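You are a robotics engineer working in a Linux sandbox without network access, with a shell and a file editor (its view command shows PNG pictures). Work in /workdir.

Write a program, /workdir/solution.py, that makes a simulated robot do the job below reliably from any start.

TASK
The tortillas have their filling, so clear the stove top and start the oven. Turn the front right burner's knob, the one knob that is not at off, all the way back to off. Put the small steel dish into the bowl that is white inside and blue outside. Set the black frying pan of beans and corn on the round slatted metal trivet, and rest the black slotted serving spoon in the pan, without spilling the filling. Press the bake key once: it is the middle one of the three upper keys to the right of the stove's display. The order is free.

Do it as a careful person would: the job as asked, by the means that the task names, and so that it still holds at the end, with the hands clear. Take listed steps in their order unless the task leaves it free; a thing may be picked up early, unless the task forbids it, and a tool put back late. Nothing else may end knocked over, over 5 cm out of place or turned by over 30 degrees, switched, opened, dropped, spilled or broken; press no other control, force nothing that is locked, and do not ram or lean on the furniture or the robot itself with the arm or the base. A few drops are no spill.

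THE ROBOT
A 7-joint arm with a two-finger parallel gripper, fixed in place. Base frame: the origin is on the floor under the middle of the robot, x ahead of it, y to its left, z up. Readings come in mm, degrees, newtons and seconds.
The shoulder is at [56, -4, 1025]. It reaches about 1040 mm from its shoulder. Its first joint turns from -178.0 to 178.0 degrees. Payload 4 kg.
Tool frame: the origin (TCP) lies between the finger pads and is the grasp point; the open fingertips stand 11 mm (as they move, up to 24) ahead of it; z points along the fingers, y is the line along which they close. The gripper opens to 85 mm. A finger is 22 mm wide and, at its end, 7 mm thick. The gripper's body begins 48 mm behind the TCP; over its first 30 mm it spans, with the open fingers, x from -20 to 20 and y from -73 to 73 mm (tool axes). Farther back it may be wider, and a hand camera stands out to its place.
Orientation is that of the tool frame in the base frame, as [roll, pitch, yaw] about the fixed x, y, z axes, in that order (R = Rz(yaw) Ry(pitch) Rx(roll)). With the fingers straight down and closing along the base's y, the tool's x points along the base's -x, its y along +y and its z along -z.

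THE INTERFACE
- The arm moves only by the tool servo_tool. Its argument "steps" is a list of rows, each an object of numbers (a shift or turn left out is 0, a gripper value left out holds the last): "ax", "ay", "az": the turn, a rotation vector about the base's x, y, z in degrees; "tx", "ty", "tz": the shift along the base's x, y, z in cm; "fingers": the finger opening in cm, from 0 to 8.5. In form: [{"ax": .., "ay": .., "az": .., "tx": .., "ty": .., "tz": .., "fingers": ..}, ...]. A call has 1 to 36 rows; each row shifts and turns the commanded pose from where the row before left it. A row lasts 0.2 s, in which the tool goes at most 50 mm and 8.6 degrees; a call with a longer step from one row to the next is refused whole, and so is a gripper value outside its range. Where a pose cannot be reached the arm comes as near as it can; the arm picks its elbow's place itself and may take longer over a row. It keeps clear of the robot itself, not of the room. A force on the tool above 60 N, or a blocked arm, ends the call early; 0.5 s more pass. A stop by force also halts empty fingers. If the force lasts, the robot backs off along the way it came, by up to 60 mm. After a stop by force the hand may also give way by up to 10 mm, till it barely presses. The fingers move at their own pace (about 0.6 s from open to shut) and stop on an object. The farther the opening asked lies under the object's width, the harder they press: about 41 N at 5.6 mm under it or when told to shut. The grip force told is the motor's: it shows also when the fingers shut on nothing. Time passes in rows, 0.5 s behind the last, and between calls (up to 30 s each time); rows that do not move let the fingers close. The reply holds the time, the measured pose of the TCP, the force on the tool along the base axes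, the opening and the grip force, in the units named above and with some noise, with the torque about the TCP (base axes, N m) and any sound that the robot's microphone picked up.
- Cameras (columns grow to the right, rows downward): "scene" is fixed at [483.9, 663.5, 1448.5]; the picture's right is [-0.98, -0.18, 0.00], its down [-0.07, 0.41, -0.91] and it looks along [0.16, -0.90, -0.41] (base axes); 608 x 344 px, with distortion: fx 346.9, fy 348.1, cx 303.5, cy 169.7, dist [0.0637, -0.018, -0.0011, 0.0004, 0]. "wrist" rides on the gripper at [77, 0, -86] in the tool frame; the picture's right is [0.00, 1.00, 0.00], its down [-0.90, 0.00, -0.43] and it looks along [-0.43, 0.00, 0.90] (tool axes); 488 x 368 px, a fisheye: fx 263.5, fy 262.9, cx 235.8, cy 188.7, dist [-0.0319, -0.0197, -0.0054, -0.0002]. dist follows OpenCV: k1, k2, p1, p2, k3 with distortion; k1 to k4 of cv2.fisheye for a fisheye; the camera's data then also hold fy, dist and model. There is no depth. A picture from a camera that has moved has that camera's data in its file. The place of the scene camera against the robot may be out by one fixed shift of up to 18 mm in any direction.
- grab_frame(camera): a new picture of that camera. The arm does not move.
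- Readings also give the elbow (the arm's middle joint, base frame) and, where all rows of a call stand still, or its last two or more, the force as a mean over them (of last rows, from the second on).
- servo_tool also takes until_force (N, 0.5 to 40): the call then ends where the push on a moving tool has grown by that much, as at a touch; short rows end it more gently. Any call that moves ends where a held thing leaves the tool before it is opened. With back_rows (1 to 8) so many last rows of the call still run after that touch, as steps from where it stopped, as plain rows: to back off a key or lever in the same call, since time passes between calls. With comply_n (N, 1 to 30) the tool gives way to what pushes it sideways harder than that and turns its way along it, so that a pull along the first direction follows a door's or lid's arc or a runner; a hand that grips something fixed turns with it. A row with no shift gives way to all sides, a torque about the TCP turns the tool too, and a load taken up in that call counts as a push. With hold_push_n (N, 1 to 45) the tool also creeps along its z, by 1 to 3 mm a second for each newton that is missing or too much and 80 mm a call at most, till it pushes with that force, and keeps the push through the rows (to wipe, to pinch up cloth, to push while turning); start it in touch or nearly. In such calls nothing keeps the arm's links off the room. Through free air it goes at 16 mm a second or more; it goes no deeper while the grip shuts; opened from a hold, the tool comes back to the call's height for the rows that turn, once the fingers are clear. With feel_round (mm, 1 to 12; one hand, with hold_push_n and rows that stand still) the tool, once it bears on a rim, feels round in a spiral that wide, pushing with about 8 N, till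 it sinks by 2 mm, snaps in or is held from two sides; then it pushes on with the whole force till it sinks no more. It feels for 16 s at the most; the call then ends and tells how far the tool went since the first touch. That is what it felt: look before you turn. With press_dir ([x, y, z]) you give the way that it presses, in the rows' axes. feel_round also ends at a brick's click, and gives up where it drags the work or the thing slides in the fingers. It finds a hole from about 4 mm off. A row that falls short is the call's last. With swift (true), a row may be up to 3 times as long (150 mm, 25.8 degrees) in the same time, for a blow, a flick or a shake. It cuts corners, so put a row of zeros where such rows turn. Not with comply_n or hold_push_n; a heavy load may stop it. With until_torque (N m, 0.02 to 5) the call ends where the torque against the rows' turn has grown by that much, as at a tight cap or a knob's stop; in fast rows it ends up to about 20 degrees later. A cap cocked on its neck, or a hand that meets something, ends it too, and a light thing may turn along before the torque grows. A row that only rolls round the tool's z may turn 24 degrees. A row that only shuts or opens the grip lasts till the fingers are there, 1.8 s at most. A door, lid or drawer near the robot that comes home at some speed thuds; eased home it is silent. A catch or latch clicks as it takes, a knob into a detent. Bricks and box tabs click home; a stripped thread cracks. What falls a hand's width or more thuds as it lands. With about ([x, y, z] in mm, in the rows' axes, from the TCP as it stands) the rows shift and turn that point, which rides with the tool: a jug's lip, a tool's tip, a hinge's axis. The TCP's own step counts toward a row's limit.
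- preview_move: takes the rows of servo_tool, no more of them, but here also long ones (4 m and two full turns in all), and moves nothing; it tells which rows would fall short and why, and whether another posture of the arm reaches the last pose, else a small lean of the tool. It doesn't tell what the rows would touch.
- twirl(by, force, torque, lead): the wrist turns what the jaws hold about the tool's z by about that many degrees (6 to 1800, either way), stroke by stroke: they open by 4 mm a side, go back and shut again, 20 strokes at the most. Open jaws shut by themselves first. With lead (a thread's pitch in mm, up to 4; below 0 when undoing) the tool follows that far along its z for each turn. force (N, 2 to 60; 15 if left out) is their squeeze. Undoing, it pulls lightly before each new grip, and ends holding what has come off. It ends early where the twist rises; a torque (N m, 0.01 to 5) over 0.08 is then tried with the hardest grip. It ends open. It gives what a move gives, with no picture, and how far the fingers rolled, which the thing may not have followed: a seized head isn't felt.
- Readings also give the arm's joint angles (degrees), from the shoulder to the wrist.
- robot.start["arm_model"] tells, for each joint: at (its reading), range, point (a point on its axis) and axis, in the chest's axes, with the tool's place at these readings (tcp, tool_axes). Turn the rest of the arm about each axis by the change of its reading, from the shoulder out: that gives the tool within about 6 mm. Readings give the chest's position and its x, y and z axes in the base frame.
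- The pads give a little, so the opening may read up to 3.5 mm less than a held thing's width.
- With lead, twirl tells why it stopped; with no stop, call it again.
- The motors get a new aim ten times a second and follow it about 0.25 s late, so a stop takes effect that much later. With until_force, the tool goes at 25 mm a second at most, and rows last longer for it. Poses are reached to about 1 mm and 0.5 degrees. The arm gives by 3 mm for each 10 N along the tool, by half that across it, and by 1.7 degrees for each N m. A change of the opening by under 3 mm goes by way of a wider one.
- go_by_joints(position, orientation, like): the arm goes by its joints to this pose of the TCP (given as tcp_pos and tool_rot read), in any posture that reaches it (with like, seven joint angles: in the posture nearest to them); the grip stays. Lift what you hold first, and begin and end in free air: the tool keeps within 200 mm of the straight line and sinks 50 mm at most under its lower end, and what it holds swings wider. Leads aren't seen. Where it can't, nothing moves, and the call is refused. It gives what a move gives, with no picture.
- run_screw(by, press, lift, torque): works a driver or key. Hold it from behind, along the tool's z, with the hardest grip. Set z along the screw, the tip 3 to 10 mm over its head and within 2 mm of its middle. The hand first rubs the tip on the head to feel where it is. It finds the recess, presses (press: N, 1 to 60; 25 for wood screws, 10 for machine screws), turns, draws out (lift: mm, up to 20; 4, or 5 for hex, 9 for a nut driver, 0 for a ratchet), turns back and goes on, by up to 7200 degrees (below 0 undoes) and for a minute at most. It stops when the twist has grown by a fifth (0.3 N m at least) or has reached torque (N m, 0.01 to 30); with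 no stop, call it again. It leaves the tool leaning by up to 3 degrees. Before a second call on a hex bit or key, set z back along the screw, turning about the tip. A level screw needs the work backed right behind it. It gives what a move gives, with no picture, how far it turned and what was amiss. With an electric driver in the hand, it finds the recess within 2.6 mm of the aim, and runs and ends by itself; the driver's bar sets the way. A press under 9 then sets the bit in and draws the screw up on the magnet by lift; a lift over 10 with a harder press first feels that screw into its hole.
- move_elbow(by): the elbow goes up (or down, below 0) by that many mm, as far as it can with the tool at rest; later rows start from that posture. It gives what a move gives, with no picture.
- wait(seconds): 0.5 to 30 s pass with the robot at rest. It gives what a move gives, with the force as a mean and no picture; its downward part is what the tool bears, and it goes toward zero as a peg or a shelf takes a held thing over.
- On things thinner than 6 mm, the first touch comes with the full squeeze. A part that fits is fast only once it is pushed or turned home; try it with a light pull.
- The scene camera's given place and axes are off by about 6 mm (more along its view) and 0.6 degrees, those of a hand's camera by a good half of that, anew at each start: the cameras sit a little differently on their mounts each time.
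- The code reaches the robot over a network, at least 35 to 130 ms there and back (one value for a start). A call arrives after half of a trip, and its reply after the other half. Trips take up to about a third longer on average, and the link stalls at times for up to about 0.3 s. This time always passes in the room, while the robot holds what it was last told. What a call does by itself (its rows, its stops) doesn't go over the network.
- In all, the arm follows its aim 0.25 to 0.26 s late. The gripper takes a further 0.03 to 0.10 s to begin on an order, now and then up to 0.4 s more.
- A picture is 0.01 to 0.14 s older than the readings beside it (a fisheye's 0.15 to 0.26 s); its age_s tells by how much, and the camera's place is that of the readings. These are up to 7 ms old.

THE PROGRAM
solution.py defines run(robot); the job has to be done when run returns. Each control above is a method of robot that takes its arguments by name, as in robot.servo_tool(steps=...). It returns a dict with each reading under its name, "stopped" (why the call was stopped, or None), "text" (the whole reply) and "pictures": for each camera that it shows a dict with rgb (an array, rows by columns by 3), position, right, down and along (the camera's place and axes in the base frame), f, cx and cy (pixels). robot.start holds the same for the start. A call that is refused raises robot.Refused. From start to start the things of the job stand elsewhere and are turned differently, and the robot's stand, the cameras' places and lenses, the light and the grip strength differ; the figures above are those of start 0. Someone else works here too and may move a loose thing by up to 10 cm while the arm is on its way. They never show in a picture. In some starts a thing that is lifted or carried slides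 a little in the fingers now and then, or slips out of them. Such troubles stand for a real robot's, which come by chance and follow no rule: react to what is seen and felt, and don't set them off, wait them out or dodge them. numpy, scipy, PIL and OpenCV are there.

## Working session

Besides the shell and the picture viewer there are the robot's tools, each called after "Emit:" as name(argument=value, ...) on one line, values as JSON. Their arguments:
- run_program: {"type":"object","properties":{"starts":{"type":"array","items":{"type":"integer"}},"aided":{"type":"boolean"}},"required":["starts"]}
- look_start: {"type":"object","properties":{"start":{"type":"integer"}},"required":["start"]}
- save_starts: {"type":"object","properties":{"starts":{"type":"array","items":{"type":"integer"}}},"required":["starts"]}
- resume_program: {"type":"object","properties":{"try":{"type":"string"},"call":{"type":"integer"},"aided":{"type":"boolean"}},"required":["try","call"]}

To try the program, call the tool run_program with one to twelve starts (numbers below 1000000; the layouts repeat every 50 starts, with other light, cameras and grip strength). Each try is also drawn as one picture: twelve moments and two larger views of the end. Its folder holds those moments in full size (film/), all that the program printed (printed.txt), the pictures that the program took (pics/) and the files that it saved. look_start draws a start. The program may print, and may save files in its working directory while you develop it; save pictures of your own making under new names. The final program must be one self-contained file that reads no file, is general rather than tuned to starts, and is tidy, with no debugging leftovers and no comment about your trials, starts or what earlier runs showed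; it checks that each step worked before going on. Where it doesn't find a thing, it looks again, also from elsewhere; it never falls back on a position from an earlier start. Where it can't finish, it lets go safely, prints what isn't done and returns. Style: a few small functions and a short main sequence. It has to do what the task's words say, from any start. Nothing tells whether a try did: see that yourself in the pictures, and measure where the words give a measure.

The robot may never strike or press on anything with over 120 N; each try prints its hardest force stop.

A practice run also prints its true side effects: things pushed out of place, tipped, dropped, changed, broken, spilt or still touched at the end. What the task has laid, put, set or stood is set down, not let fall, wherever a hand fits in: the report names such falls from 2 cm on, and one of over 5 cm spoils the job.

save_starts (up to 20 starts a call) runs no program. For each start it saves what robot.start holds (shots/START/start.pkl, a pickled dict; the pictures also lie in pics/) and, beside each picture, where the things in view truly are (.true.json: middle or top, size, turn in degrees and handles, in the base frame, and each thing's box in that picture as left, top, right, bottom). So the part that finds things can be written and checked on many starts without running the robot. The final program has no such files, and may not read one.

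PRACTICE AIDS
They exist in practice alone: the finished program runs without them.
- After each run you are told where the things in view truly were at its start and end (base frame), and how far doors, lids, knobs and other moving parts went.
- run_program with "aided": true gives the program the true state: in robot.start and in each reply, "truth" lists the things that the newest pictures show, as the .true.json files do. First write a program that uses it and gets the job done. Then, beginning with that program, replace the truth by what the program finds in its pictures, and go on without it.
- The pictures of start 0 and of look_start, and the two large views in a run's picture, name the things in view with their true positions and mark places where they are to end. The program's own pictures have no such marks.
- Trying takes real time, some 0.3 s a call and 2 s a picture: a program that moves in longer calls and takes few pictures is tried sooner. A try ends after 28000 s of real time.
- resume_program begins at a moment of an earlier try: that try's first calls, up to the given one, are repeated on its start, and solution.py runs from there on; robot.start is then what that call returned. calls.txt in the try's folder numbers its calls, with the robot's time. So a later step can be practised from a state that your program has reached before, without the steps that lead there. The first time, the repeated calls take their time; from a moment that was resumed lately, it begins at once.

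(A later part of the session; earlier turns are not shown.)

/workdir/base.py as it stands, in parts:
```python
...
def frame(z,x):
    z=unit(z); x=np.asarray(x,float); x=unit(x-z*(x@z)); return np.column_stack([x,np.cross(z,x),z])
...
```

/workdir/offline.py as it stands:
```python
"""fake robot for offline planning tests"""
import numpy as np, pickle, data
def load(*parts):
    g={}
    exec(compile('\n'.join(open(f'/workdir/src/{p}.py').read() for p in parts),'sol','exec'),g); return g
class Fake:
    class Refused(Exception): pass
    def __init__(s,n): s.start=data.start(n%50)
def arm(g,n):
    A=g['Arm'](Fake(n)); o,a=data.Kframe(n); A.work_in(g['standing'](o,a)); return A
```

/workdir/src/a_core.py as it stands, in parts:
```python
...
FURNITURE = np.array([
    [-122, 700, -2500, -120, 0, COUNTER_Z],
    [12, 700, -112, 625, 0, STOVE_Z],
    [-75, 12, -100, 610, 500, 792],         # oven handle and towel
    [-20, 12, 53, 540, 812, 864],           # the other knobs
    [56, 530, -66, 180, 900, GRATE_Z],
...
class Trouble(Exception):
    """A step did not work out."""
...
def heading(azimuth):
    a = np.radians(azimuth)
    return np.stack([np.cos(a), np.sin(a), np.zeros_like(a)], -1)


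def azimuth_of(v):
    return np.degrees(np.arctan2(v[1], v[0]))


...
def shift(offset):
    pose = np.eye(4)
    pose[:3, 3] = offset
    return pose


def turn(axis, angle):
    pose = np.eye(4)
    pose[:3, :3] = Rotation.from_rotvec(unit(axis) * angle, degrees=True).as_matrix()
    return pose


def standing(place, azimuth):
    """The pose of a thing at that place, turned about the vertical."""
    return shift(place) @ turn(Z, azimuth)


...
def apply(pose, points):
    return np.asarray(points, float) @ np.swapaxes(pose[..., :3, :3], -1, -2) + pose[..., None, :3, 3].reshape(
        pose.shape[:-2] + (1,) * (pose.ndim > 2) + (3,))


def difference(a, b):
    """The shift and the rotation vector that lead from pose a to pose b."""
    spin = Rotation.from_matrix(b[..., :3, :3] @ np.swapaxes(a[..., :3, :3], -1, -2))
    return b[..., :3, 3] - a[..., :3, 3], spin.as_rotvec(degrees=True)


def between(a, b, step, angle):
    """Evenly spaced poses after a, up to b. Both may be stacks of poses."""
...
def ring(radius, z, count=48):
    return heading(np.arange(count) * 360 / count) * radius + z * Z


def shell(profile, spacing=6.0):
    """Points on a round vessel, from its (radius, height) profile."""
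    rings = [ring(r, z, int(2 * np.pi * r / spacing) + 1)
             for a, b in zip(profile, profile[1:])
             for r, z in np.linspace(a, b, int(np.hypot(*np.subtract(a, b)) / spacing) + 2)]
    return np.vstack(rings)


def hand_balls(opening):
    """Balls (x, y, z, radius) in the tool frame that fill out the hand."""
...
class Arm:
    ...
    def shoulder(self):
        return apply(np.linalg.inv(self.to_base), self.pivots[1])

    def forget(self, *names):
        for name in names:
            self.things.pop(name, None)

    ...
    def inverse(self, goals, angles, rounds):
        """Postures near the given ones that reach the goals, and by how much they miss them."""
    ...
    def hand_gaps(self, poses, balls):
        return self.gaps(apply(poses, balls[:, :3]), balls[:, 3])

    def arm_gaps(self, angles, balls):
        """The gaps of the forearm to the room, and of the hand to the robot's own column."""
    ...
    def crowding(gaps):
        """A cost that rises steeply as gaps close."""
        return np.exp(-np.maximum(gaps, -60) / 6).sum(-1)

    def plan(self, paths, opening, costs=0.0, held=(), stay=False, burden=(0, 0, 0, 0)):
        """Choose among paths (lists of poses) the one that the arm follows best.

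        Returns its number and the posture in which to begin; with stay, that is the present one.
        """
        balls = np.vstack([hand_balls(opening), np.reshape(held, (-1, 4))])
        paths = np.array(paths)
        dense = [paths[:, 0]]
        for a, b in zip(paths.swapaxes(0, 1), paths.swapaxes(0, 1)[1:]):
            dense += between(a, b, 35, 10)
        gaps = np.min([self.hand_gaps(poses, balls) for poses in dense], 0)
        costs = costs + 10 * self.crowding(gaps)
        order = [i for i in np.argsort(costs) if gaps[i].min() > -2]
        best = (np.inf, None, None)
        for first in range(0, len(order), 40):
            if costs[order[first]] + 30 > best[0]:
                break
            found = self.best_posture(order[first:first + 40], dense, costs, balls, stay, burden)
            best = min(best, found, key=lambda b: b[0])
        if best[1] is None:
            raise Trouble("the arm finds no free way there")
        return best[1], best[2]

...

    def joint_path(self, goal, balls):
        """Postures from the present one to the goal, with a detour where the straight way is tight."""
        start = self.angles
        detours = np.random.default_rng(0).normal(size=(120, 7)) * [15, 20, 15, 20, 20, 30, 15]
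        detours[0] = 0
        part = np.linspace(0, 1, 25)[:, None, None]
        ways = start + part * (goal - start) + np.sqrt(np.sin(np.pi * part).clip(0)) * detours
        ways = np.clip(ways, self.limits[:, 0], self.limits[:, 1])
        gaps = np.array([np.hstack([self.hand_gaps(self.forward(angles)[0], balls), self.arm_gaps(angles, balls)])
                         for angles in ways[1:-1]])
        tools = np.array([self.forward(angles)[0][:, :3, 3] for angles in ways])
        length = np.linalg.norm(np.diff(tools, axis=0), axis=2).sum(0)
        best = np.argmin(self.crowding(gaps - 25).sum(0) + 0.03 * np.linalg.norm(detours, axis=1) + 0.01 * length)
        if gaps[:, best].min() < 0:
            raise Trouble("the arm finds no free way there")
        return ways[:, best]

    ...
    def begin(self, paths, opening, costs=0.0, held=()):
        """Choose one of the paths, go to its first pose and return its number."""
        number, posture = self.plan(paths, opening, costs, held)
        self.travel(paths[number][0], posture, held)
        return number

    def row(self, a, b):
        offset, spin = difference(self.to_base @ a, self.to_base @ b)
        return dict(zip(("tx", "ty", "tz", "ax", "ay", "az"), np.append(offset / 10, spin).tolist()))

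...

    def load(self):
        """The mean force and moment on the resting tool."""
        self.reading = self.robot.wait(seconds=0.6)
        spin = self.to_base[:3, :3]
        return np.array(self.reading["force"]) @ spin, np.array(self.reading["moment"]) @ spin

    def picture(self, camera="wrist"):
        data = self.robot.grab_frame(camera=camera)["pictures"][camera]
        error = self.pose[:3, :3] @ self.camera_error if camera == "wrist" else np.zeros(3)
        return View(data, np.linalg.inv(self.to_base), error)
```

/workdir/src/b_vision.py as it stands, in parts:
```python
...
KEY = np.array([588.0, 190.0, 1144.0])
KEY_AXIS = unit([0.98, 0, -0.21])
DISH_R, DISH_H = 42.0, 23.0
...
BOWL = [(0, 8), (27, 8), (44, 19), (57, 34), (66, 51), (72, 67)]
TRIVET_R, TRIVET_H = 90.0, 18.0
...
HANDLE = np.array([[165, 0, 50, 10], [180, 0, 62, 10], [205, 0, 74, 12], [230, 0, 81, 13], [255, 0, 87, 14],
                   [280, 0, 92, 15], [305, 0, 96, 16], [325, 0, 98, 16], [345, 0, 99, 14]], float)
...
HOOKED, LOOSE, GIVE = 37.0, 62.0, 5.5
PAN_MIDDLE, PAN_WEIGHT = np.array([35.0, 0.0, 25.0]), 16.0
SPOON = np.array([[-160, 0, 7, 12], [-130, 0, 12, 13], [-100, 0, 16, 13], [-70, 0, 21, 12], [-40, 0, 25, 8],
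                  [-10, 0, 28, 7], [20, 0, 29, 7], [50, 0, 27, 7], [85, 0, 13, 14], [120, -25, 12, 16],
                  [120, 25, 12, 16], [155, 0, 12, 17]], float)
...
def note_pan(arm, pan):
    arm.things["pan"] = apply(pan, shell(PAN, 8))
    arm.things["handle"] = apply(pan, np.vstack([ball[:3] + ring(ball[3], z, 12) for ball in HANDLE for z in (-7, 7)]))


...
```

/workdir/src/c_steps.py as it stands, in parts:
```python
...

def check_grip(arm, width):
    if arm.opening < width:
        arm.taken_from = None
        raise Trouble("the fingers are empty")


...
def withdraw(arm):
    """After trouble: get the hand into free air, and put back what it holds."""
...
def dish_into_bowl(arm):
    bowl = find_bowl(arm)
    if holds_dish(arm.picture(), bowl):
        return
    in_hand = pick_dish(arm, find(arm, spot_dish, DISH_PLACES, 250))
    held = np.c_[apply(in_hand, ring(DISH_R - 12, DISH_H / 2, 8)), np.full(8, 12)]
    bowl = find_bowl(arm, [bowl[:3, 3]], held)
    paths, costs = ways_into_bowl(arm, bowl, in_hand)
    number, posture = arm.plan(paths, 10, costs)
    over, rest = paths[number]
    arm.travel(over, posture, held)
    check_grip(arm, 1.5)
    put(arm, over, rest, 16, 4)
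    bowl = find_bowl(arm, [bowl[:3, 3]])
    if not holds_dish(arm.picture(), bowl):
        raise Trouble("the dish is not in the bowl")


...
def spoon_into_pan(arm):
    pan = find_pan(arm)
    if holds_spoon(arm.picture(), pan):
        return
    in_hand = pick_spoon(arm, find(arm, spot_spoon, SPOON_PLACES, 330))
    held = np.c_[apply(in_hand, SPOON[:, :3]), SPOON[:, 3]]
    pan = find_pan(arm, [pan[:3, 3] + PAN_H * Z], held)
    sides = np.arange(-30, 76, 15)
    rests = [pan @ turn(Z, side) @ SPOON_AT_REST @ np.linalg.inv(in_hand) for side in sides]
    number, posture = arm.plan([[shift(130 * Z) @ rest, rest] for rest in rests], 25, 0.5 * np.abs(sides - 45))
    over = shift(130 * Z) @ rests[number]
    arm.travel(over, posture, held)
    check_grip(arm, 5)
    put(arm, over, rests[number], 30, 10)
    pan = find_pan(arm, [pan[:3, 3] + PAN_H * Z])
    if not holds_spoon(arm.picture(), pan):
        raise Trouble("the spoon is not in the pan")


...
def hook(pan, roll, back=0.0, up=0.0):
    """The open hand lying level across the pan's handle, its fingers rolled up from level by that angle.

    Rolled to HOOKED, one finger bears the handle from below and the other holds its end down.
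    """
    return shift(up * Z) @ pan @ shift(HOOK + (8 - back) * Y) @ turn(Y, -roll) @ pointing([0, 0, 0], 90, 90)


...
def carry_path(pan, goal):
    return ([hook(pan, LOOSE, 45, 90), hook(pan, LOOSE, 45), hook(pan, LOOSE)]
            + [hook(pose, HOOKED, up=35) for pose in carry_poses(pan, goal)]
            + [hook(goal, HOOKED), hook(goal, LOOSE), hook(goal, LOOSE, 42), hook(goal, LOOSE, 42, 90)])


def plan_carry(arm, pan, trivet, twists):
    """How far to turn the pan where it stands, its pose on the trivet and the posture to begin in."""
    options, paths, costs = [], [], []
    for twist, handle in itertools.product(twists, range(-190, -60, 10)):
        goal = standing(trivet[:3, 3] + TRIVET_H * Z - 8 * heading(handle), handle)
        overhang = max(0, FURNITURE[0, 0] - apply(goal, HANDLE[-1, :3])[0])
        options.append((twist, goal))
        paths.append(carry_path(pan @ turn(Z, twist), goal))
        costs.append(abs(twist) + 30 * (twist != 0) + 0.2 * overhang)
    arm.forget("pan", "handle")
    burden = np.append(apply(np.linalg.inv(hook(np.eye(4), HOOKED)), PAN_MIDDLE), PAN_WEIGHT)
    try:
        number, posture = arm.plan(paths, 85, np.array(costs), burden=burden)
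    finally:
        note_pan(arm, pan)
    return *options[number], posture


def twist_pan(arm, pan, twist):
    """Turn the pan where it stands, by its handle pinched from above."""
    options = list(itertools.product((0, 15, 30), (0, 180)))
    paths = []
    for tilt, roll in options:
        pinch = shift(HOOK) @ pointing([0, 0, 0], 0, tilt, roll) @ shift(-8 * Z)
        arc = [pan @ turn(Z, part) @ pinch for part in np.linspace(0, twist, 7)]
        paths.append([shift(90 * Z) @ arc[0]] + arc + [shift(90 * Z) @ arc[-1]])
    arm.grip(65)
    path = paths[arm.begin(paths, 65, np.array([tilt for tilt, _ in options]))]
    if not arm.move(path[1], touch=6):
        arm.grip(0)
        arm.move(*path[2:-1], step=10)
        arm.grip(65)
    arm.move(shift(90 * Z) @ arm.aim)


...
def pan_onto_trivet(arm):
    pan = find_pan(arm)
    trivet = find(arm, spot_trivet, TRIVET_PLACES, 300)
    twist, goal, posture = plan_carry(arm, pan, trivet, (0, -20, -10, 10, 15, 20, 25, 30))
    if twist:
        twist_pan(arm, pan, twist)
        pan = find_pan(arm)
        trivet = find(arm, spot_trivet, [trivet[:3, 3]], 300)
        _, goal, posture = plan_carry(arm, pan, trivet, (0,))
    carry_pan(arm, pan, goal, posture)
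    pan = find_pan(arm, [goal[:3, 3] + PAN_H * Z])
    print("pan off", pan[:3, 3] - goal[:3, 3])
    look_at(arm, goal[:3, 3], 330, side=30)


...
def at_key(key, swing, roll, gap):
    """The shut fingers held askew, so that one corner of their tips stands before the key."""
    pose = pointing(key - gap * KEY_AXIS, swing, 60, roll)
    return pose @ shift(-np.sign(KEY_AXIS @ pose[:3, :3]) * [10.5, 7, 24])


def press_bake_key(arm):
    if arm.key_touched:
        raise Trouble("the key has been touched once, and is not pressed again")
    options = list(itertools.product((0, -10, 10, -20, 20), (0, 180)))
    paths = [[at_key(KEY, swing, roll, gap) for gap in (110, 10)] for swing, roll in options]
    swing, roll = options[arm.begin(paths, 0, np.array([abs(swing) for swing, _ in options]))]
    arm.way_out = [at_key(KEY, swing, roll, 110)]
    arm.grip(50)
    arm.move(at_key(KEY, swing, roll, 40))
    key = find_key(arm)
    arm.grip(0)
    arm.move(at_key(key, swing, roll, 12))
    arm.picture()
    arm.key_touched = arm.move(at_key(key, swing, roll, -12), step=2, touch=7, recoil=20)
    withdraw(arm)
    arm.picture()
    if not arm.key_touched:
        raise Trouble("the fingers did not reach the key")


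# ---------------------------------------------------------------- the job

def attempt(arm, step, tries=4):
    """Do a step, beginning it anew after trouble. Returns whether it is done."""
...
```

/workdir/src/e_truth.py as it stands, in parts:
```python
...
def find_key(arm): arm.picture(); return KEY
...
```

```bash
cd /workdir; python3 - <<'E'
p='/workdir/src/a_core.py'; s=open(p).read()
old=s[s.index("    def row(self"):s.index("    def load(self")]
new='''    def servo(self, **orders):
        try:
            self.reading = self.robot.servo_tool(**orders)
        except self.robot.Refused as refusal:
            self.load()
            self.aim = self.pose
            raise Trouble(f"a move was refused: {refusal}") from None

    def move(self, *goals, step=30.0, angle=6.0, touch=None):
        """Go in straight lines through the goals. With touch (N), stop at one and return True."""
        rows, last = [], self.aim
        for goal in goals:
            for pose in between(last, goal, step, angle):
                offset, spin = difference(self.to_base @ last, self.to_base @ pose)
                rows.append(dict(zip(("tx", "ty", "tz", "ax", "ay", "az"), np.append(offset / 10, spin).tolist())))
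                last = pose
        for first in range(0, len(rows), 36):
            self.servo(steps=rows[first:first + 36], **({"until_force": touch} if touch else {}))
            stopped = self.reading["stopped"]
            if stopped or "out of reach" in self.reading["text"]:
                self.aim = self.pose
                if touch and stopped and "as much as was asked" in stopped:
                    return True
                raise Trouble(f"a move was stopped: {stopped or 'out of reach'}")
        self.aim = last
        return False

    def press(self, direction, force):
        """Creep forward till the tool pushes with that force. Returns the sounds heard."""
        self.servo(steps=[{"tx": 0}] * 3, hold_push_n=force, press_dir=(self.to_base[:3, :3] @ direction).tolist())
        self.aim = self.pose
        return self.reading.get("heard", "")

    def grip(self, opening):
        self.servo(steps=[{"fingers": opening / 10}])

'''
s=s.replace(old,new)
old=s[s.index("    def plan(self"):s.index("    def joint_path")]
new='''    def plan(self, paths, opening, costs=0.0, held=(), burdens=None):
        """Choose among paths (lists of poses) the one that the arm follows best.

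        held are balls that ride with the tool, burdens what it bears at each pose of a path.
        Returns the path's number and the posture in which to begin it.
        """
        balls = np.vstack([hand_balls(opening), np.reshape(held, (-1, 4))])
        legs = np.swapaxes(paths, 0, 1)
        burdens = np.zeros((len(legs), 4)) if burdens is None else burdens
        stations = [(legs[0], burdens[0])]
        for a, b, burden in zip(legs, legs[1:], burdens[1:]):
            stations += [(poses, burden) for poses in between(a, b, 35, 10)]
        gaps = np.min([self.hand_gaps(poses, balls) for poses, _ in stations], 0)
        costs = costs + 10 * self.crowding(gaps)
        order = [i for i in np.argsort(costs) if gaps[i].min() > -2]
        best = (np.inf, None, None)
        for first in range(0, len(order), 30):
            if costs[order[first]] + 30 > best[0]:
                break
            seeds = self.seeds(legs[0][order[first]], np.any(burdens))
            found = self.best_posture(order[first:first + 30], seeds, stations, costs, balls)
            best = min(best, found, key=lambda choice: choice[0])
        if best[1] is None:
            raise Trouble("the arm finds no free way there")
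        return best[1], best[2]

    def seeds(self, pose, laden):
        """Postures to search from. For a load, the elbow may lie out to the side, which spares the wrist."""
        ahead = azimuth_of(apply(self.to_base, pose[:3, 3]) - self.pivots[0])
        arms = [(0, 30, 0, 80), (-35, 30, -35, 80), (35, 30, 35, 80)] + [(-70, 70, -80, 120), (70, 70, 80, 120)] * laden
        return [self.angles] + [[ahead + a1, a2, a3, a4, a5, a6, a7] for a1, a2, a3, a4 in arms
                                for a5, a6 in ((0, 60), (0, -50), (-70, 60), (70, 60)) for a7 in (-110, 0, 110)]

    def best_posture(self, numbers, seeds, stations, costs, balls):
        """Follow the numbered paths from several postures; gives the best cost, number and posture."""
        number = np.repeat(numbers, len(seeds))
        start, miss = self.inverse(stations[0][0][number], np.tile(seeds, (len(numbers), 1)), 25)
        number, start = number[miss < 2], start[miss < 2]
        angles, strain = start, np.zeros(len(start))
        for poses, burden in stations:
            if not len(number):
                break
            reached, miss = self.inverse(poses[number], angles, 5)
            gaps, effort = self.arm_gaps(reached, balls), self.effort(reached, burden)
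            room = np.minimum(reached - self.limits[:, 0], self.limits[:, 1] - reached)
            jump = np.abs(reached - angles).max(1)
            strain = np.maximum(strain, 10 * self.crowding(gaps) + 60 * np.exp(-room / 8).sum(1)
                                + 600 * np.maximum(effort - 0.9, 0) + np.maximum(jump - 15, 0)
                                + np.maximum(-10 - reached[:, 1], 0) + 0.2 * np.abs(reached[:, 2])
                                + 8 * (reached[:, 5] < 10))
            good = (miss < 2) & (gaps.min(1) > 0) & (effort < 0.99)
            number, start, angles, strain = number[good], start[good], reached[good], strain[good]
        if not len(number):
            return np.inf, None, None
        total = costs[number] + strain + 0.05 * np.abs(start - self.angles).max(1)
        return total.min(), number[total.argmin()], start[total.argmin()]

'''
s=s.replace(old,new).replace("np.any(burdens))","bool(np.any(burdens)))")
open(p,'w').write(s)
p='/workdir/src/c_steps.py'; s=open(p).read()
old=s[s.index("def press_bake_key"):s.index("# ---------------------------------------------------------------- the job")]
new='''def press_bake_key(arm):
    if arm.key_touched:
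        raise Trouble("the key may have been pressed, and is not pressed again")
    options = list(itertools.product((18, -18, 26, -26), (0, 180)))
    paths = [[at_key(KEY, swing, roll, gap) for gap in (110, 12)] for swing, roll in options]
    swing, roll = options[arm.begin(paths, 0, np.array([abs(swing) + roll / 10 for swing, roll in options]))]
    arm.way_out = [at_key(KEY, swing, roll, 110)]
    arm.grip(50)
    arm.move(at_key(KEY, swing, roll, 45))
    key = find_key(arm)
    arm.grip(0)
    arm.move(at_key(key, swing, roll, 9))
    arm.picture()
    arm.key_touched = True
    heard = arm.press(KEY_AXIS, 6)
    arm.move(at_key(key, swing, roll, 25))
    withdraw(arm)
    if "click" not in heard:
        arm.key_touched = False
        raise Trouble("the key did not click")


'''
s=s.replace(old,new)
old=s[s.index("def plan_carry"):s.index("def twist_pan")]
new='''def plan_carry(arm, pan, trivet, twists):
    """How far to turn the pan where it stands, its pose on the trivet and the posture to begin in."""
    options, paths, costs = [], [], []
    for twist, handle in itertools.product(twists, range(-170, -60, 5)):
        goal = standing(trivet[:3, 3] + TRIVET_H * Z - 8 * heading(handle), handle)
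        overhang = max(0, FURNITURE[0, 0] - apply(goal, HANDLE[-1, :3])[0])
        options.append((twist, goal))
        paths.append(carry_path(pan @ turn(Z, twist), goal))
        costs.append(abs(twist) + 30 * (twist != 0) + 0.2 * overhang)
    in_hand = np.linalg.inv(hook(np.eye(4), HOOKED))
    burdens = np.outer([0] * 3 + [1] * 8 + [0] * 3, np.append(apply(in_hand, PAN_MIDDLE), PAN_WEIGHT))
    arm.forget("pan", "handle")
    try:
        number, posture = arm.plan(paths, 85, np.array(costs), riding(in_hand, HANDLE[-2:]), burdens)
    finally:
        note_pan(arm, pan)
    return *options[number], posture


'''
s=s.replace(old,new)
s=s.replace("(0, -20, -10, 10, 15, 20, 25, 30))","(0, -20, -10, 10, 15, 20, 25, 30, 35, 40))")
s=s.replace("held = np.c_[apply(in_hand, SPOON[:, :3]), SPOON[:, 3]]","held = riding(in_hand, SPOON)")
s=s.replace("held = np.c_[apply(in_hand, ring(DISH_R - 12, DISH_H / 2, 8)), np.full(8, 12)]","held = riding(in_hand, np.c_[ring(DISH_R - 12, DISH_H / 2, 8), np.full(8, 12)])")
s=s.replace('''def check_grip(''','''def riding(in_hand, balls):
    """A held thing's balls (x, y, z, radius) in the tool frame."""
    return np.c_[apply(in_hand, balls[:, :3]), balls[:, 3]]


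def check_grip(''')
open(p,'w').write(s)
E
cat > /tmp/t2.py <<'E'
import sys,time; sys.path.insert(0,'/workdir')
import offline,data,numpy as np
np.set_printoptions(suppress=True,precision=0,linewidth=200)
g=offline.load('a_core','b_vision','c_steps'); globals().update({k:v for k,v in g.items() if not k.startswith('__')})
rng=np.random.default_rng(int(sys.argv[1]))
for n in map(int,sys.argv[2:]):
  A=offline.arm(g,n); o=[]
  for tr in ((35,-397),(-20,-214),(90,-260),(90,-545),(-20,-545)):
    t0=time.time(); tr=np.array(tr,float)
    while True:
        b=rng.uniform([0,-850],[230,-510])
        if np.linalg.norm(b-tr)>235: break
    A.things={'bowl':apply(shift([b[0],b[1],915]),shell(BOWL,4))}
    try:
        tw,goal,q=plan_carry(A,standing([176.4,51.3,946],-95),shift([tr[0],tr[1],915]),(0, -20, -10, 10, 15, 20, 25, 30, 35, 40))
        o.append(f'{tw}/{azimuth_of(goal[:3,0]):.0f}/{q[2]:.0f}({time.time()-t0:.0f}s)')
    except Trouble as e: o.append(f'FAIL{b}')
  print(n,A.shoulder[:2],*o,flush=True)
E
export OMP_NUM_THREADS=1 OPENBLAS_NUM_THREADS=1; (python3 /tmp/t2.py 0 23 2 16 0 15 > /tmp/o1 & python3 /tmp/t2.py 1 30 25 3 5 10 > /tmp/o2; wait); cat /tmp/o1 /tmp/o2
```

```text
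23 [-276. -198.] 30/-80/-74(9s) 30/-65/-88(9s) 30/-85/-74(6s) 30/-95/-74(8s) 25/-95/-70(10s)
2 [-308. -100.] 25/-100/-83(11s) 25/-80/-90(10s) 25/-95/-83(9s) 25/-130/-78(6s) 25/-115/-83(9s)
16 [-329.  -43.] 20/-110/-85(9s) 15/-95/-79(8s) 15/-115/-74(7s) 20/-125/-80(7s) 15/-115/-79(8s)
0 [-315.  101.] 0/-115/-79(5s) 0/-105/-83(4s) 0/-130/-75(4s) 0/-140/-79(4s) 0/-140/-79(7s)
15 [-214.  201.] 0/-130/-103(3s) 0/-120/-103(4s) 0/-115/-103(3s) 0/-160/-101(3s) 0/-160/-103(5s)
30 [-258. -150.] 30/-100/-81(10s) 30/-75/-84(11s) 25/-80/-77(11s) 30/-125/-81(7s) 30/-110/-81(8s)
25 [-363.  -50.] 10/-115/-74(11s) 10/-100/-74(10s) 15/-110/-73(7s) 15/-130/-73(5s) 10/-115/-74(13s)
3 [-330.   58.] 0/-115/-76(5s) 0/-105/-76(4s) 0/-110/-76(4s) 0/-130/-77(4s) 0/-130/-76(5s)
5 [-259.  200.] 0/-130/-99(5s) 0/-115/-99(4s) 0/-110/-99(5s) 0/-165/-97(4s) 0/-160/-99(9s)
10 [-262.  150.] 0/-120/-94(5s) 0/-110/-94(4s) 0/-120/-94(4s) 0/-150/-94(4s) 0/-150/-94(6s)
```

```bash
cd /workdir && ls && cat build.sh exp.sh && wc -l src/* && cat src/a_core.py
```

```text
base.py
build.sh
data.py
exp.sh
explore1.py
explore2.py
explore3.py
explore4.py
kin.py
offline.py
pics
rep.py
runs
sheet.py
shots
solution.py
src
start0
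tab.py
tab.txt
viz.py
x1.py
x2.py
x3.py
x4.py
xcommon.py
#!/bin/bash
# build.sh final | dev | truth
cd /workdir/src
case $1 in
final) cat a_core.py b_vision.py c_steps.py > ../solution.py;;
dev) cat a_core.py b_vision.py c_steps.py d_dev.py > ../solution.py;;
truth) cat a_core.py b_vision.py c_steps.py d_dev.py e_truth.py > ../solution.py;;
esac
python3 -c "compile(open('/workdir/solution.py').read(),'s','exec')"
#!/bin/bash
cd /workdir/src; cat a_core.py b_vision.py c_steps.py d_dev.py $2 ../$1 > ../solution.py
python3 -c "compile(open('/workdir/solution.py').read(),'s','exec')"
  405 src/a_core.py
   41 src/b_vision.py
  398 src/c_steps.py
   39 src/d_dev.py
   36 src/e_truth.py
  919 total
"""Clear the stove top and start the oven.

Lengths are in mm and angles in degrees; poses are 4 x 4 matrices. Once the stove is found, all
places are in the kitchen frame: its origin is on the floor under the front right knob, x points
into the stove, y to the left and z up.
"""
import itertools

import cv2
import numpy as np
from scipy.optimize import least_squares, minimize
from scipy.spatial import cKDTree
from scipy.spatial.transform import Rotation

X, Y, Z = np.eye(3)
CAMERA = np.array([77.0, 0.0, -86.0])       # the wrist camera in the tool frame
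CAMERA_TILT = 25.5
JOINT_TORQUES = np.array([35, 35, 35, 35, 8.1, 8.1, 8.1])      # N m that each joint can hold
COUNTER_Z, STOVE_Z, GRATE_Z = 915.0, 912.0, 946.0

# What stands in the kitchen, as boxes: x from, x to, y from, y to, z from, z to.
FURNITURE = np.array([
    [-122, 700, -2500, -120, 0, COUNTER_Z],
    [12, 700, -112, 625, 0, STOVE_Z],
    [-75, 12, -100, 610, 500, 792],         # oven handle and towel
    [-20, 12, 53, 540, 812, 864],           # the other knobs
    [56, 530, -66, 180, 900, GRATE_Z],
    [10, 515, 305, 620, 940, 975],          # baking sheet
    [56, 530, 330, 575, 900, GRATE_Z],
    [570, 700, -112, 625, 900, 1085],       # back panel
    [588, 700, -112, 625, 1085, 1205],
    [333, 400, -427, -287, 900, 1108],      # bag of cheese
    [400, 700, -545, -335, 900, 1115],      # toaster
    [385, 700, -810, -585, 900, 1345],      # blender
    [480, 700, -295, -150, 900, 1105],      # knife block
    [340, 700, -2500, -130, 1340, 2200],    # wall cupboards
    [680, 900, -2500, 2000, 0, 2500],       # wall
], float)


class Trouble(Exception):
    """A step did not work out."""


# ---------------------------------------------------------------- geometry

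def unit(v):
    return np.asarray(v, float) / np.linalg.norm(v, axis=-1, keepdims=True)


def heading(azimuth):
    a = np.radians(azimuth)
    return np.stack([np.cos(a), np.sin(a), np.zeros_like(a)], -1)


def azimuth_of(v):
    return np.degrees(np.arctan2(v[1], v[0]))


def wrap(angle):
    return (angle + 180) % 360 - 180


def shift(offset):
    pose = np.eye(4)
    pose[:3, 3] = offset
    return pose


def turn(axis, angle):
    pose = np.eye(4)
    pose[:3, :3] = Rotation.from_rotvec(unit(axis) * angle, degrees=True).as_matrix()
    return pose


def standing(place, azimuth):
    """The pose of a thing at that place, turned about the vertical."""
    return shift(place) @ turn(Z, azimuth)


def pointing(place, azimuth, tilt, roll=0.0):
    """A tool pose: fingers down, then swung up by tilt toward azimuth. At roll 0 the camera is on top."""
    return standing(place, azimuth) @ turn(Y, -tilt) @ turn(X, 180) @ turn(Z, roll)


def apply(pose, points):
    return np.asarray(points, float) @ np.swapaxes(pose[..., :3, :3], -1, -2) + pose[..., None, :3, 3].reshape(
        pose.shape[:-2] + (1,) * (pose.ndim > 2) + (3,))


def difference(a, b):
    """The shift and the rotation vector that lead from pose a to pose b."""
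    spin = Rotation.from_matrix(b[..., :3, :3] @ np.swapaxes(a[..., :3, :3], -1, -2))
    return b[..., :3, 3] - a[..., :3, 3], spin.as_rotvec(degrees=True)


def between(a, b, step, angle):
    """Evenly spaced poses after a, up to b. Both may be stacks of poses."""
    offset, spin = difference(a, b)
    count = int(np.ceil(max(np.linalg.norm(offset, axis=-1).max() / step,
                            np.linalg.norm(spin, axis=-1).max() / angle, 1e-3)))
    poses = []
    for part in np.arange(1, count + 1) / count:
        pose = a.copy()
        pose[..., :3, :3] = Rotation.from_rotvec(spin * part, degrees=True).as_matrix() @ a[..., :3, :3]
        pose[..., :3, 3] += offset * part
        poses.append(pose)
    return poses


def ring(radius, z, count=48):
    return heading(np.arange(count) * 360 / count) * radius + z * Z


def shell(profile, spacing=6.0):
    """Points on a round vessel, from its (radius, height) profile."""
    rings = [ring(r, z, int(2 * np.pi * r / spacing) + 1)
             for a, b in zip(profile, profile[1:])
             for r, z in np.linspace(a, b, int(np.hypot(*np.subtract(a, b)) / spacing) + 2)]
    return np.vstack(rings)


def hand_balls(opening):
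    """Balls (x, y, z, radius) in the tool frame that fill out the hand."""
    half = opening / 2
    tip = np.sqrt(57.5 ** 2 - (half - 5.7) ** 2) - 33
    side = [[7, half + 4, tip - 4, 4], [-7, half + 4, tip - 4, 4], [6, half + 5, tip - 17, 6],
            [-6, half + 5, tip - 17, 6], [0, half + 8, tip - 32, 12], [0, half + 21, tip - 50, 12],
            [0, half / 2 + 43, tip - 68, 11], [0, 60, -70, 12], [9, half / 2 + 9, -45, 11],
            [-9, half / 2 + 9, -45, 11], [0, 6, -92, 42], [55, 25, -165, 25]]
    middle = [[0, 0, -118, 40], [0, 0, -165, 46], [0, 0, -215, 46], [0, 0, -265, 46],
              [80, 0, -94, 25], [55, 0, -125, 20]]
    return np.vstack([side, np.multiply(side, [1, -1, 1, 1]), middle])


# ---------------------------------------------------------------- the arm

class Arm:
    """The robot, with a model of its joints and of what is around it."""

    def __init__(self, robot):
        self.robot, self.reading = robot, robot.start
        self.to_base = np.eye(4)
        self.boxes = np.array([[100.0, 2000, -2000, 2000, 0, 1060]])    # kept clear till the stove is found
        self.things = {}                                                # name: points on its surface
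        self.way_out = []                                               # poses that lead back to free air
        self.taken_from = None                                          # the path by which a held thing was taken
        self.key_touched = False
        self.camera_error = np.zeros(3)
        self.aim = self.pose
        model = robot.start["arm_model"]
        chest = shift(robot.start["chest position"])
        chest[:3, :3] = np.transpose(robot.start["chest axes"])
        self.rest_angles, self.limits = np.array(model["at"]), np.array(model["range"])
        self.pivots = apply(chest, model["point"])
        self.axes = unit(np.array(model["axis"]) @ chest[:3, :3].T)
        self.rest_pose = shift(model["tcp"])
        self.rest_pose[:3, :3] = Rotation.from_matrix(np.transpose(model["tool_axes"])).as_matrix()
        self.rest_pose = chest @ self.rest_pose

    def work_in(self, kitchen):
        """From now on use the frame whose pose in the present frame is given."""
        self.to_base = self.to_base @ kitchen
        self.aim = np.linalg.inv(kitchen) @ self.aim
        self.boxes = FURNITURE

    @property
    def pose(self):
        pose = shift(self.reading["tcp_pos"])
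        pose[:3, :3] = Rotation.from_euler("xyz", self.reading["tool_rot"], degrees=True).as_matrix()
        return np.linalg.inv(self.to_base) @ pose

    @property
    def angles(self):
        return np.array(self.reading["joint angles"], float)

    @property
    def opening(self):
        return self.reading["gripper_width"]

    @property
    def shoulder(self):
        return apply(np.linalg.inv(self.to_base), self.pivots[1])

    def forget(self, *names):
        for name in names:
            self.things.pop(name, None)

    def bearing(self, place):
        return azimuth_of(np.asarray(place) - self.shoulder)

    # -------- kinematics and planning

    def forward(self, angles):
        """Tool poses, joint places and joint axes for a stack of postures."""
        chain = np.tile(np.linalg.inv(self.to_base), (len(angles), 1, 1))
        places, axes = [], []
        for pivot, axis, change in zip(self.pivots, self.axes, (angles - self.rest_angles).T):
            places.append(chain[:, :3, :3] @ pivot + chain[:, :3, 3])
            axes.append(chain[:, :3, :3] @ axis)
            chain[:, :3, :3] = chain[:, :3, :3] @ Rotation.from_rotvec(np.outer(change, axis), degrees=True).as_matrix()
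            chain[:, :3, 3] = places[-1] - chain[:, :3, :3] @ pivot
        return chain @ self.rest_pose, np.stack(places, 1), np.stack(axes, 1)

    def inverse(self, goals, angles, rounds):
        """Postures near the given ones that reach the goals, and by how much they miss them."""
        for _ in range(rounds):
            poses, places, axes = self.forward(angles)
            offset, spin = difference(poses, goals)
            error = np.hstack([offset / 300, np.radians(spin)])
            jacobian = np.concatenate([np.cross(axes, poses[:, None, :3, 3] - places) / 300, axes], 2)
            square = jacobian.transpose(0, 2, 1) @ jacobian + 5e-4 * np.eye(6)
            change = np.degrees(jacobian @ np.linalg.solve(square, error[..., None]))[..., 0]
            change /= np.maximum(1, np.abs(change).max(1, keepdims=True) / 25)
            angles = np.clip(angles + change, self.limits[:, 0] + 1, self.limits[:, 1] - 1)
        return angles, 300 * np.linalg.norm(error, axis=1)

    def gaps(self, centres, radii):
        """How far balls are from the furniture and from the loose things."""
        gap = np.full(centres.shape[:-1], 60.0) + radii
        for box in self.boxes:
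            out = np.maximum(box[0::2] - centres, centres - box[1::2])
            gap = np.minimum(gap, np.linalg.norm(np.maximum(out, 0), axis=-1) + np.minimum(out.max(-1), 0))
        if self.things:
            tree = cKDTree(np.vstack(list(self.things.values())))
            gap = np.minimum(gap, tree.query(centres, distance_upper_bound=90)[0])
        return gap - radii

    def hand_gaps(self, poses, balls):
        return self.gaps(apply(poses, balls[:, :3]), balls[:, 3])

    def arm_gaps(self, angles, balls):
        """The gaps of the forearm to the room, and of the hand to the robot's own column."""
        poses, places, _ = self.forward(angles)
        forearm = np.linspace(places[:, 3], places[:, 5], 5, axis=1)
        spots = np.concatenate([apply(poses, balls[:, :3]), forearm[:, -1:]], 1) - self.shoulder
        spots[..., 2] = np.maximum(spots[..., 2] - 30, 0)
        own = np.linalg.norm(spots, axis=-1) - np.append(balls[:, 3], 46) - 65
        return np.hstack([self.gaps(forearm, 60.0), own.min(1, keepdims=True)])

    def effort(self, angles, burden):
        """The largest share of a joint's strength that holds the arm and a burden (x, y, z on the tool, N)."""
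        poses, places, axes = self.forward(angles)
        weights = [(places[:, [1, 3]].mean(1), 23, 3), (places[:, [3, 5]].mean(1), 16, 5),
                   (apply(poses, [-155 * Z])[:, 0], 23, 7), (apply(poses, [burden[:3]])[:, 0], burden[3], 7)]
        torques = sum((np.cross(centre[:, None] - places, weight * Z) * axes).sum(2) * (np.arange(7) < joints)
                      for centre, weight, joints in weights)
        return (np.abs(torques) / 1000 / JOINT_TORQUES).max(1)

    @staticmethod
    def crowding(gaps):
        """A cost that rises steeply as gaps close."""
        return np.exp(-np.maximum(gaps, -60) / 6).sum(-1)

    def plan(self, paths, opening, costs=0.0, held=(), burdens=None):
        """Choose among paths (lists of poses) the one that the arm follows best.

        held are balls that ride with the tool, burdens what it bears at each pose of a path.
        Returns the path's number and the posture in which to begin it.
        """
        balls = np.vstack([hand_balls(opening), np.reshape(held, (-1, 4))])
        legs = np.swapaxes(paths, 0, 1)
        burdens = np.zeros((len(legs), 4)) if burdens is None else burdens
        stations = [(legs[0], burdens[0])]
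        for a, b, burden in zip(legs, legs[1:], burdens[1:]):
            stations += [(poses, burden) for poses in between(a, b, 35, 10)]
        gaps = np.min([self.hand_gaps(poses, balls) for poses, _ in stations], 0)
        costs = costs + 10 * self.crowding(gaps)
        order = [i for i in np.argsort(costs) if gaps[i].min() > -2]
        best = (np.inf, None, None)
        for first in range(0, len(order), 30):
            if costs[order[first]] + 30 > best[0]:
                break
            seeds = self.seeds(legs[0][order[first]], bool(np.any(burdens)))
            found = self.best_posture(order[first:first + 30], seeds, stations, costs, balls)
            best = min(best, found, key=lambda choice: choice[0])
        if best[1] is None:
            raise Trouble("the arm finds no free way there")
        return best[1], best[2]

    def seeds(self, pose, laden):
        """Postures to search from. For a load, the elbow may lie out to the side, which spares the wrist."""
        ahead = azimuth_of(apply(self.to_base, pose[:3, 3]) - self.pivots[0])
        arms = [(0, 30, 0, 80), (-35, 30, -35, 80), (35, 30, 35, 80)] + [(-70, 70, -80, 120), (70, 70, 80, 120)] * laden
        return [self.angles] + [[ahead + a1, a2, a3, a4, a5, a6, a7] for a1, a2, a3, a4 in arms
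                                for a5, a6 in ((0, 60), (0, -50), (-70, 60), (70, 60)) for a7 in (-110, 0, 110)]

    def best_posture(self, numbers, seeds, stations, costs, balls):
        """Follow the numbered paths from several postures; gives the best cost, number and posture."""
        number = np.repeat(numbers, len(seeds))
        start, miss = self.inverse(stations[0][0][number], np.tile(seeds, (len(numbers), 1)), 25)
        number, start = number[miss < 2], start[miss < 2]
        angles, strain = start, np.zeros(len(start))
        for poses, burden in stations:
            if not len(number):
                break
            reached, miss = self.inverse(poses[number], angles, 5)
            gaps, effort = self.arm_gaps(reached, balls), self.effort(reached, burden)
            room = np.minimum(reached - self.limits[:, 0], self.limits[:, 1] - reached)
            jump = np.abs(reached - angles).max(1)
            strain = np.maximum(strain, 10 * self.crowding(gaps) + 60 * np.exp(-room / 8).sum(1)
                                + 600 * np.maximum(effort - 0.9, 0) + np.maximum(jump - 15, 0)
                                + np.maximum(-10 - reached[:, 1], 0) + 0.2 * np.abs(reached[:, 2])
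                                + 8 * (reached[:, 5] < 10))
            good = (miss < 2) & (gaps.min(1) > 0) & (effort < 0.99)
            number, start, angles, strain = number[good], start[good], reached[good], strain[good]
        if not len(number):
            return np.inf, None, None
        total = costs[number] + strain + 0.05 * np.abs(start - self.angles).max(1)
        return total.min(), number[total.argmin()], start[total.argmin()]

    def joint_path(self, goal, balls):
        """Postures from the present one to the goal, with a detour where the straight way is tight."""
        start = self.angles
        detours = np.random.default_rng(0).normal(size=(120, 7)) * [15, 20, 15, 20, 20, 30, 15]
        detours[0] = 0
        part = np.linspace(0, 1, 25)[:, None, None]
        ways = start + part * (goal - start) + np.sqrt(np.sin(np.pi * part).clip(0)) * detours
        ways = np.clip(ways, self.limits[:, 0], self.limits[:, 1])
        gaps = np.array([np.hstack([self.hand_gaps(self.forward(angles)[0], balls), self.arm_gaps(angles, balls)])
                         for angles in ways[1:-1]])
        tools = np.array([self.forward(angles)[0][:, :3, 3] for angles in ways])
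        length = np.linalg.norm(np.diff(tools, axis=0), axis=2).sum(0)
        best = np.argmin(self.crowding(gaps - 25).sum(0) + 0.03 * np.linalg.norm(detours, axis=1) + 0.01 * length)
        if gaps[:, best].min() < 0:
            raise Trouble("the arm finds no free way there")
        return ways[:, best]

    # -------- moving

    def travel(self, pose, posture, held=()):
        """Go through free air to a pose, arriving in the given posture."""
        way = self.joint_path(posture, np.vstack([hand_balls(self.opening), np.reshape(held, (-1, 4))]))
        poses, last = [*self.forward(way[:-1])[0], pose], 0
        for number, angles in enumerate(way):
            if number == len(way) - 1 or (np.abs(angles - way[last]).max() > 28 and np.abs(angles - posture).max() > 10):
                try:
                    self.go_by_joints(poses[number], angles)
                except self.robot.Refused:
                    self.move(*poses[last + 1:number + 1])
                last = number

    def go_by_joints(self, pose, posture):
        goal = self.to_base @ pose
        self.reading = self.robot.go_by_joints(
            position=goal[:3, 3].tolist(), like=posture.tolist(),
            orientation=Rotation.from_matrix(goal[:3, :3]).as_euler("xyz", degrees=True).tolist())
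        self.aim = self.pose if self.reading["stopped"] else pose
        if self.reading["stopped"]:
            raise Trouble(f"a move was stopped: {self.reading['stopped']}")

    def begin(self, paths, opening, costs=0.0, held=()):
        """Choose one of the paths, go to its first pose and return its number."""
        number, posture = self.plan(paths, opening, costs, held)
        self.travel(paths[number][0], posture, held)
        return number

    def servo(self, **orders):
        try:
            self.reading = self.robot.servo_tool(**orders)
        except self.robot.Refused as refusal:
            self.load()
            self.aim = self.pose
            raise Trouble(f"a move was refused: {refusal}") from None

    def move(self, *goals, step=30.0, angle=6.0, touch=None):
        """Go in straight lines through the goals. With touch (N), stop at one and return True."""
        rows, last = [], self.aim
        for goal in goals:
            for pose in between(last, goal, step, angle):
                offset, spin = difference(self.to_base @ last, self.to_base @ pose)
                rows.append(dict(zip(("tx", "ty", "tz", "ax", "ay", "az"), np.append(offset / 10, spin).tolist())))
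                last = pose
        for first in range(0, len(rows), 36):
            self.servo(steps=rows[first:first + 36], **({"until_force": touch} if touch else {}))
            stopped = self.reading["stopped"]
            if stopped or "out of reach" in self.reading["text"]:
                self.aim = self.pose
                if touch and stopped and "as much as was asked" in stopped:
                    return True
                raise Trouble(f"a move was stopped: {stopped or 'out of reach'}")
        self.aim = last
        return False

    def press(self, direction, force):
        """Creep forward till the tool pushes with that force. Returns the sounds heard."""
        self.servo(steps=[{"tx": 0}] * 3, hold_push_n=force, press_dir=(self.to_base[:3, :3] @ direction).tolist())
        self.aim = self.pose
        return self.reading.get("heard", "")

    def grip(self, opening):
        self.servo(steps=[{"fingers": opening / 10}])

    def load(self):
        """The mean force and moment on the resting tool."""
        self.reading = self.robot.wait(seconds=0.6)
        spin = self.to_base[:3, :3]
        return np.array(self.reading["force"]) @ spin, np.array(self.reading["moment"]) @ spin

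    def picture(self, camera="wrist"):
        data = self.robot.grab_frame(camera=camera)["pictures"][camera]
        error = self.pose[:3, :3] @ self.camera_error if camera == "wrist" else np.zeros(3)
        return View(data, np.linalg.inv(self.to_base), error)
```

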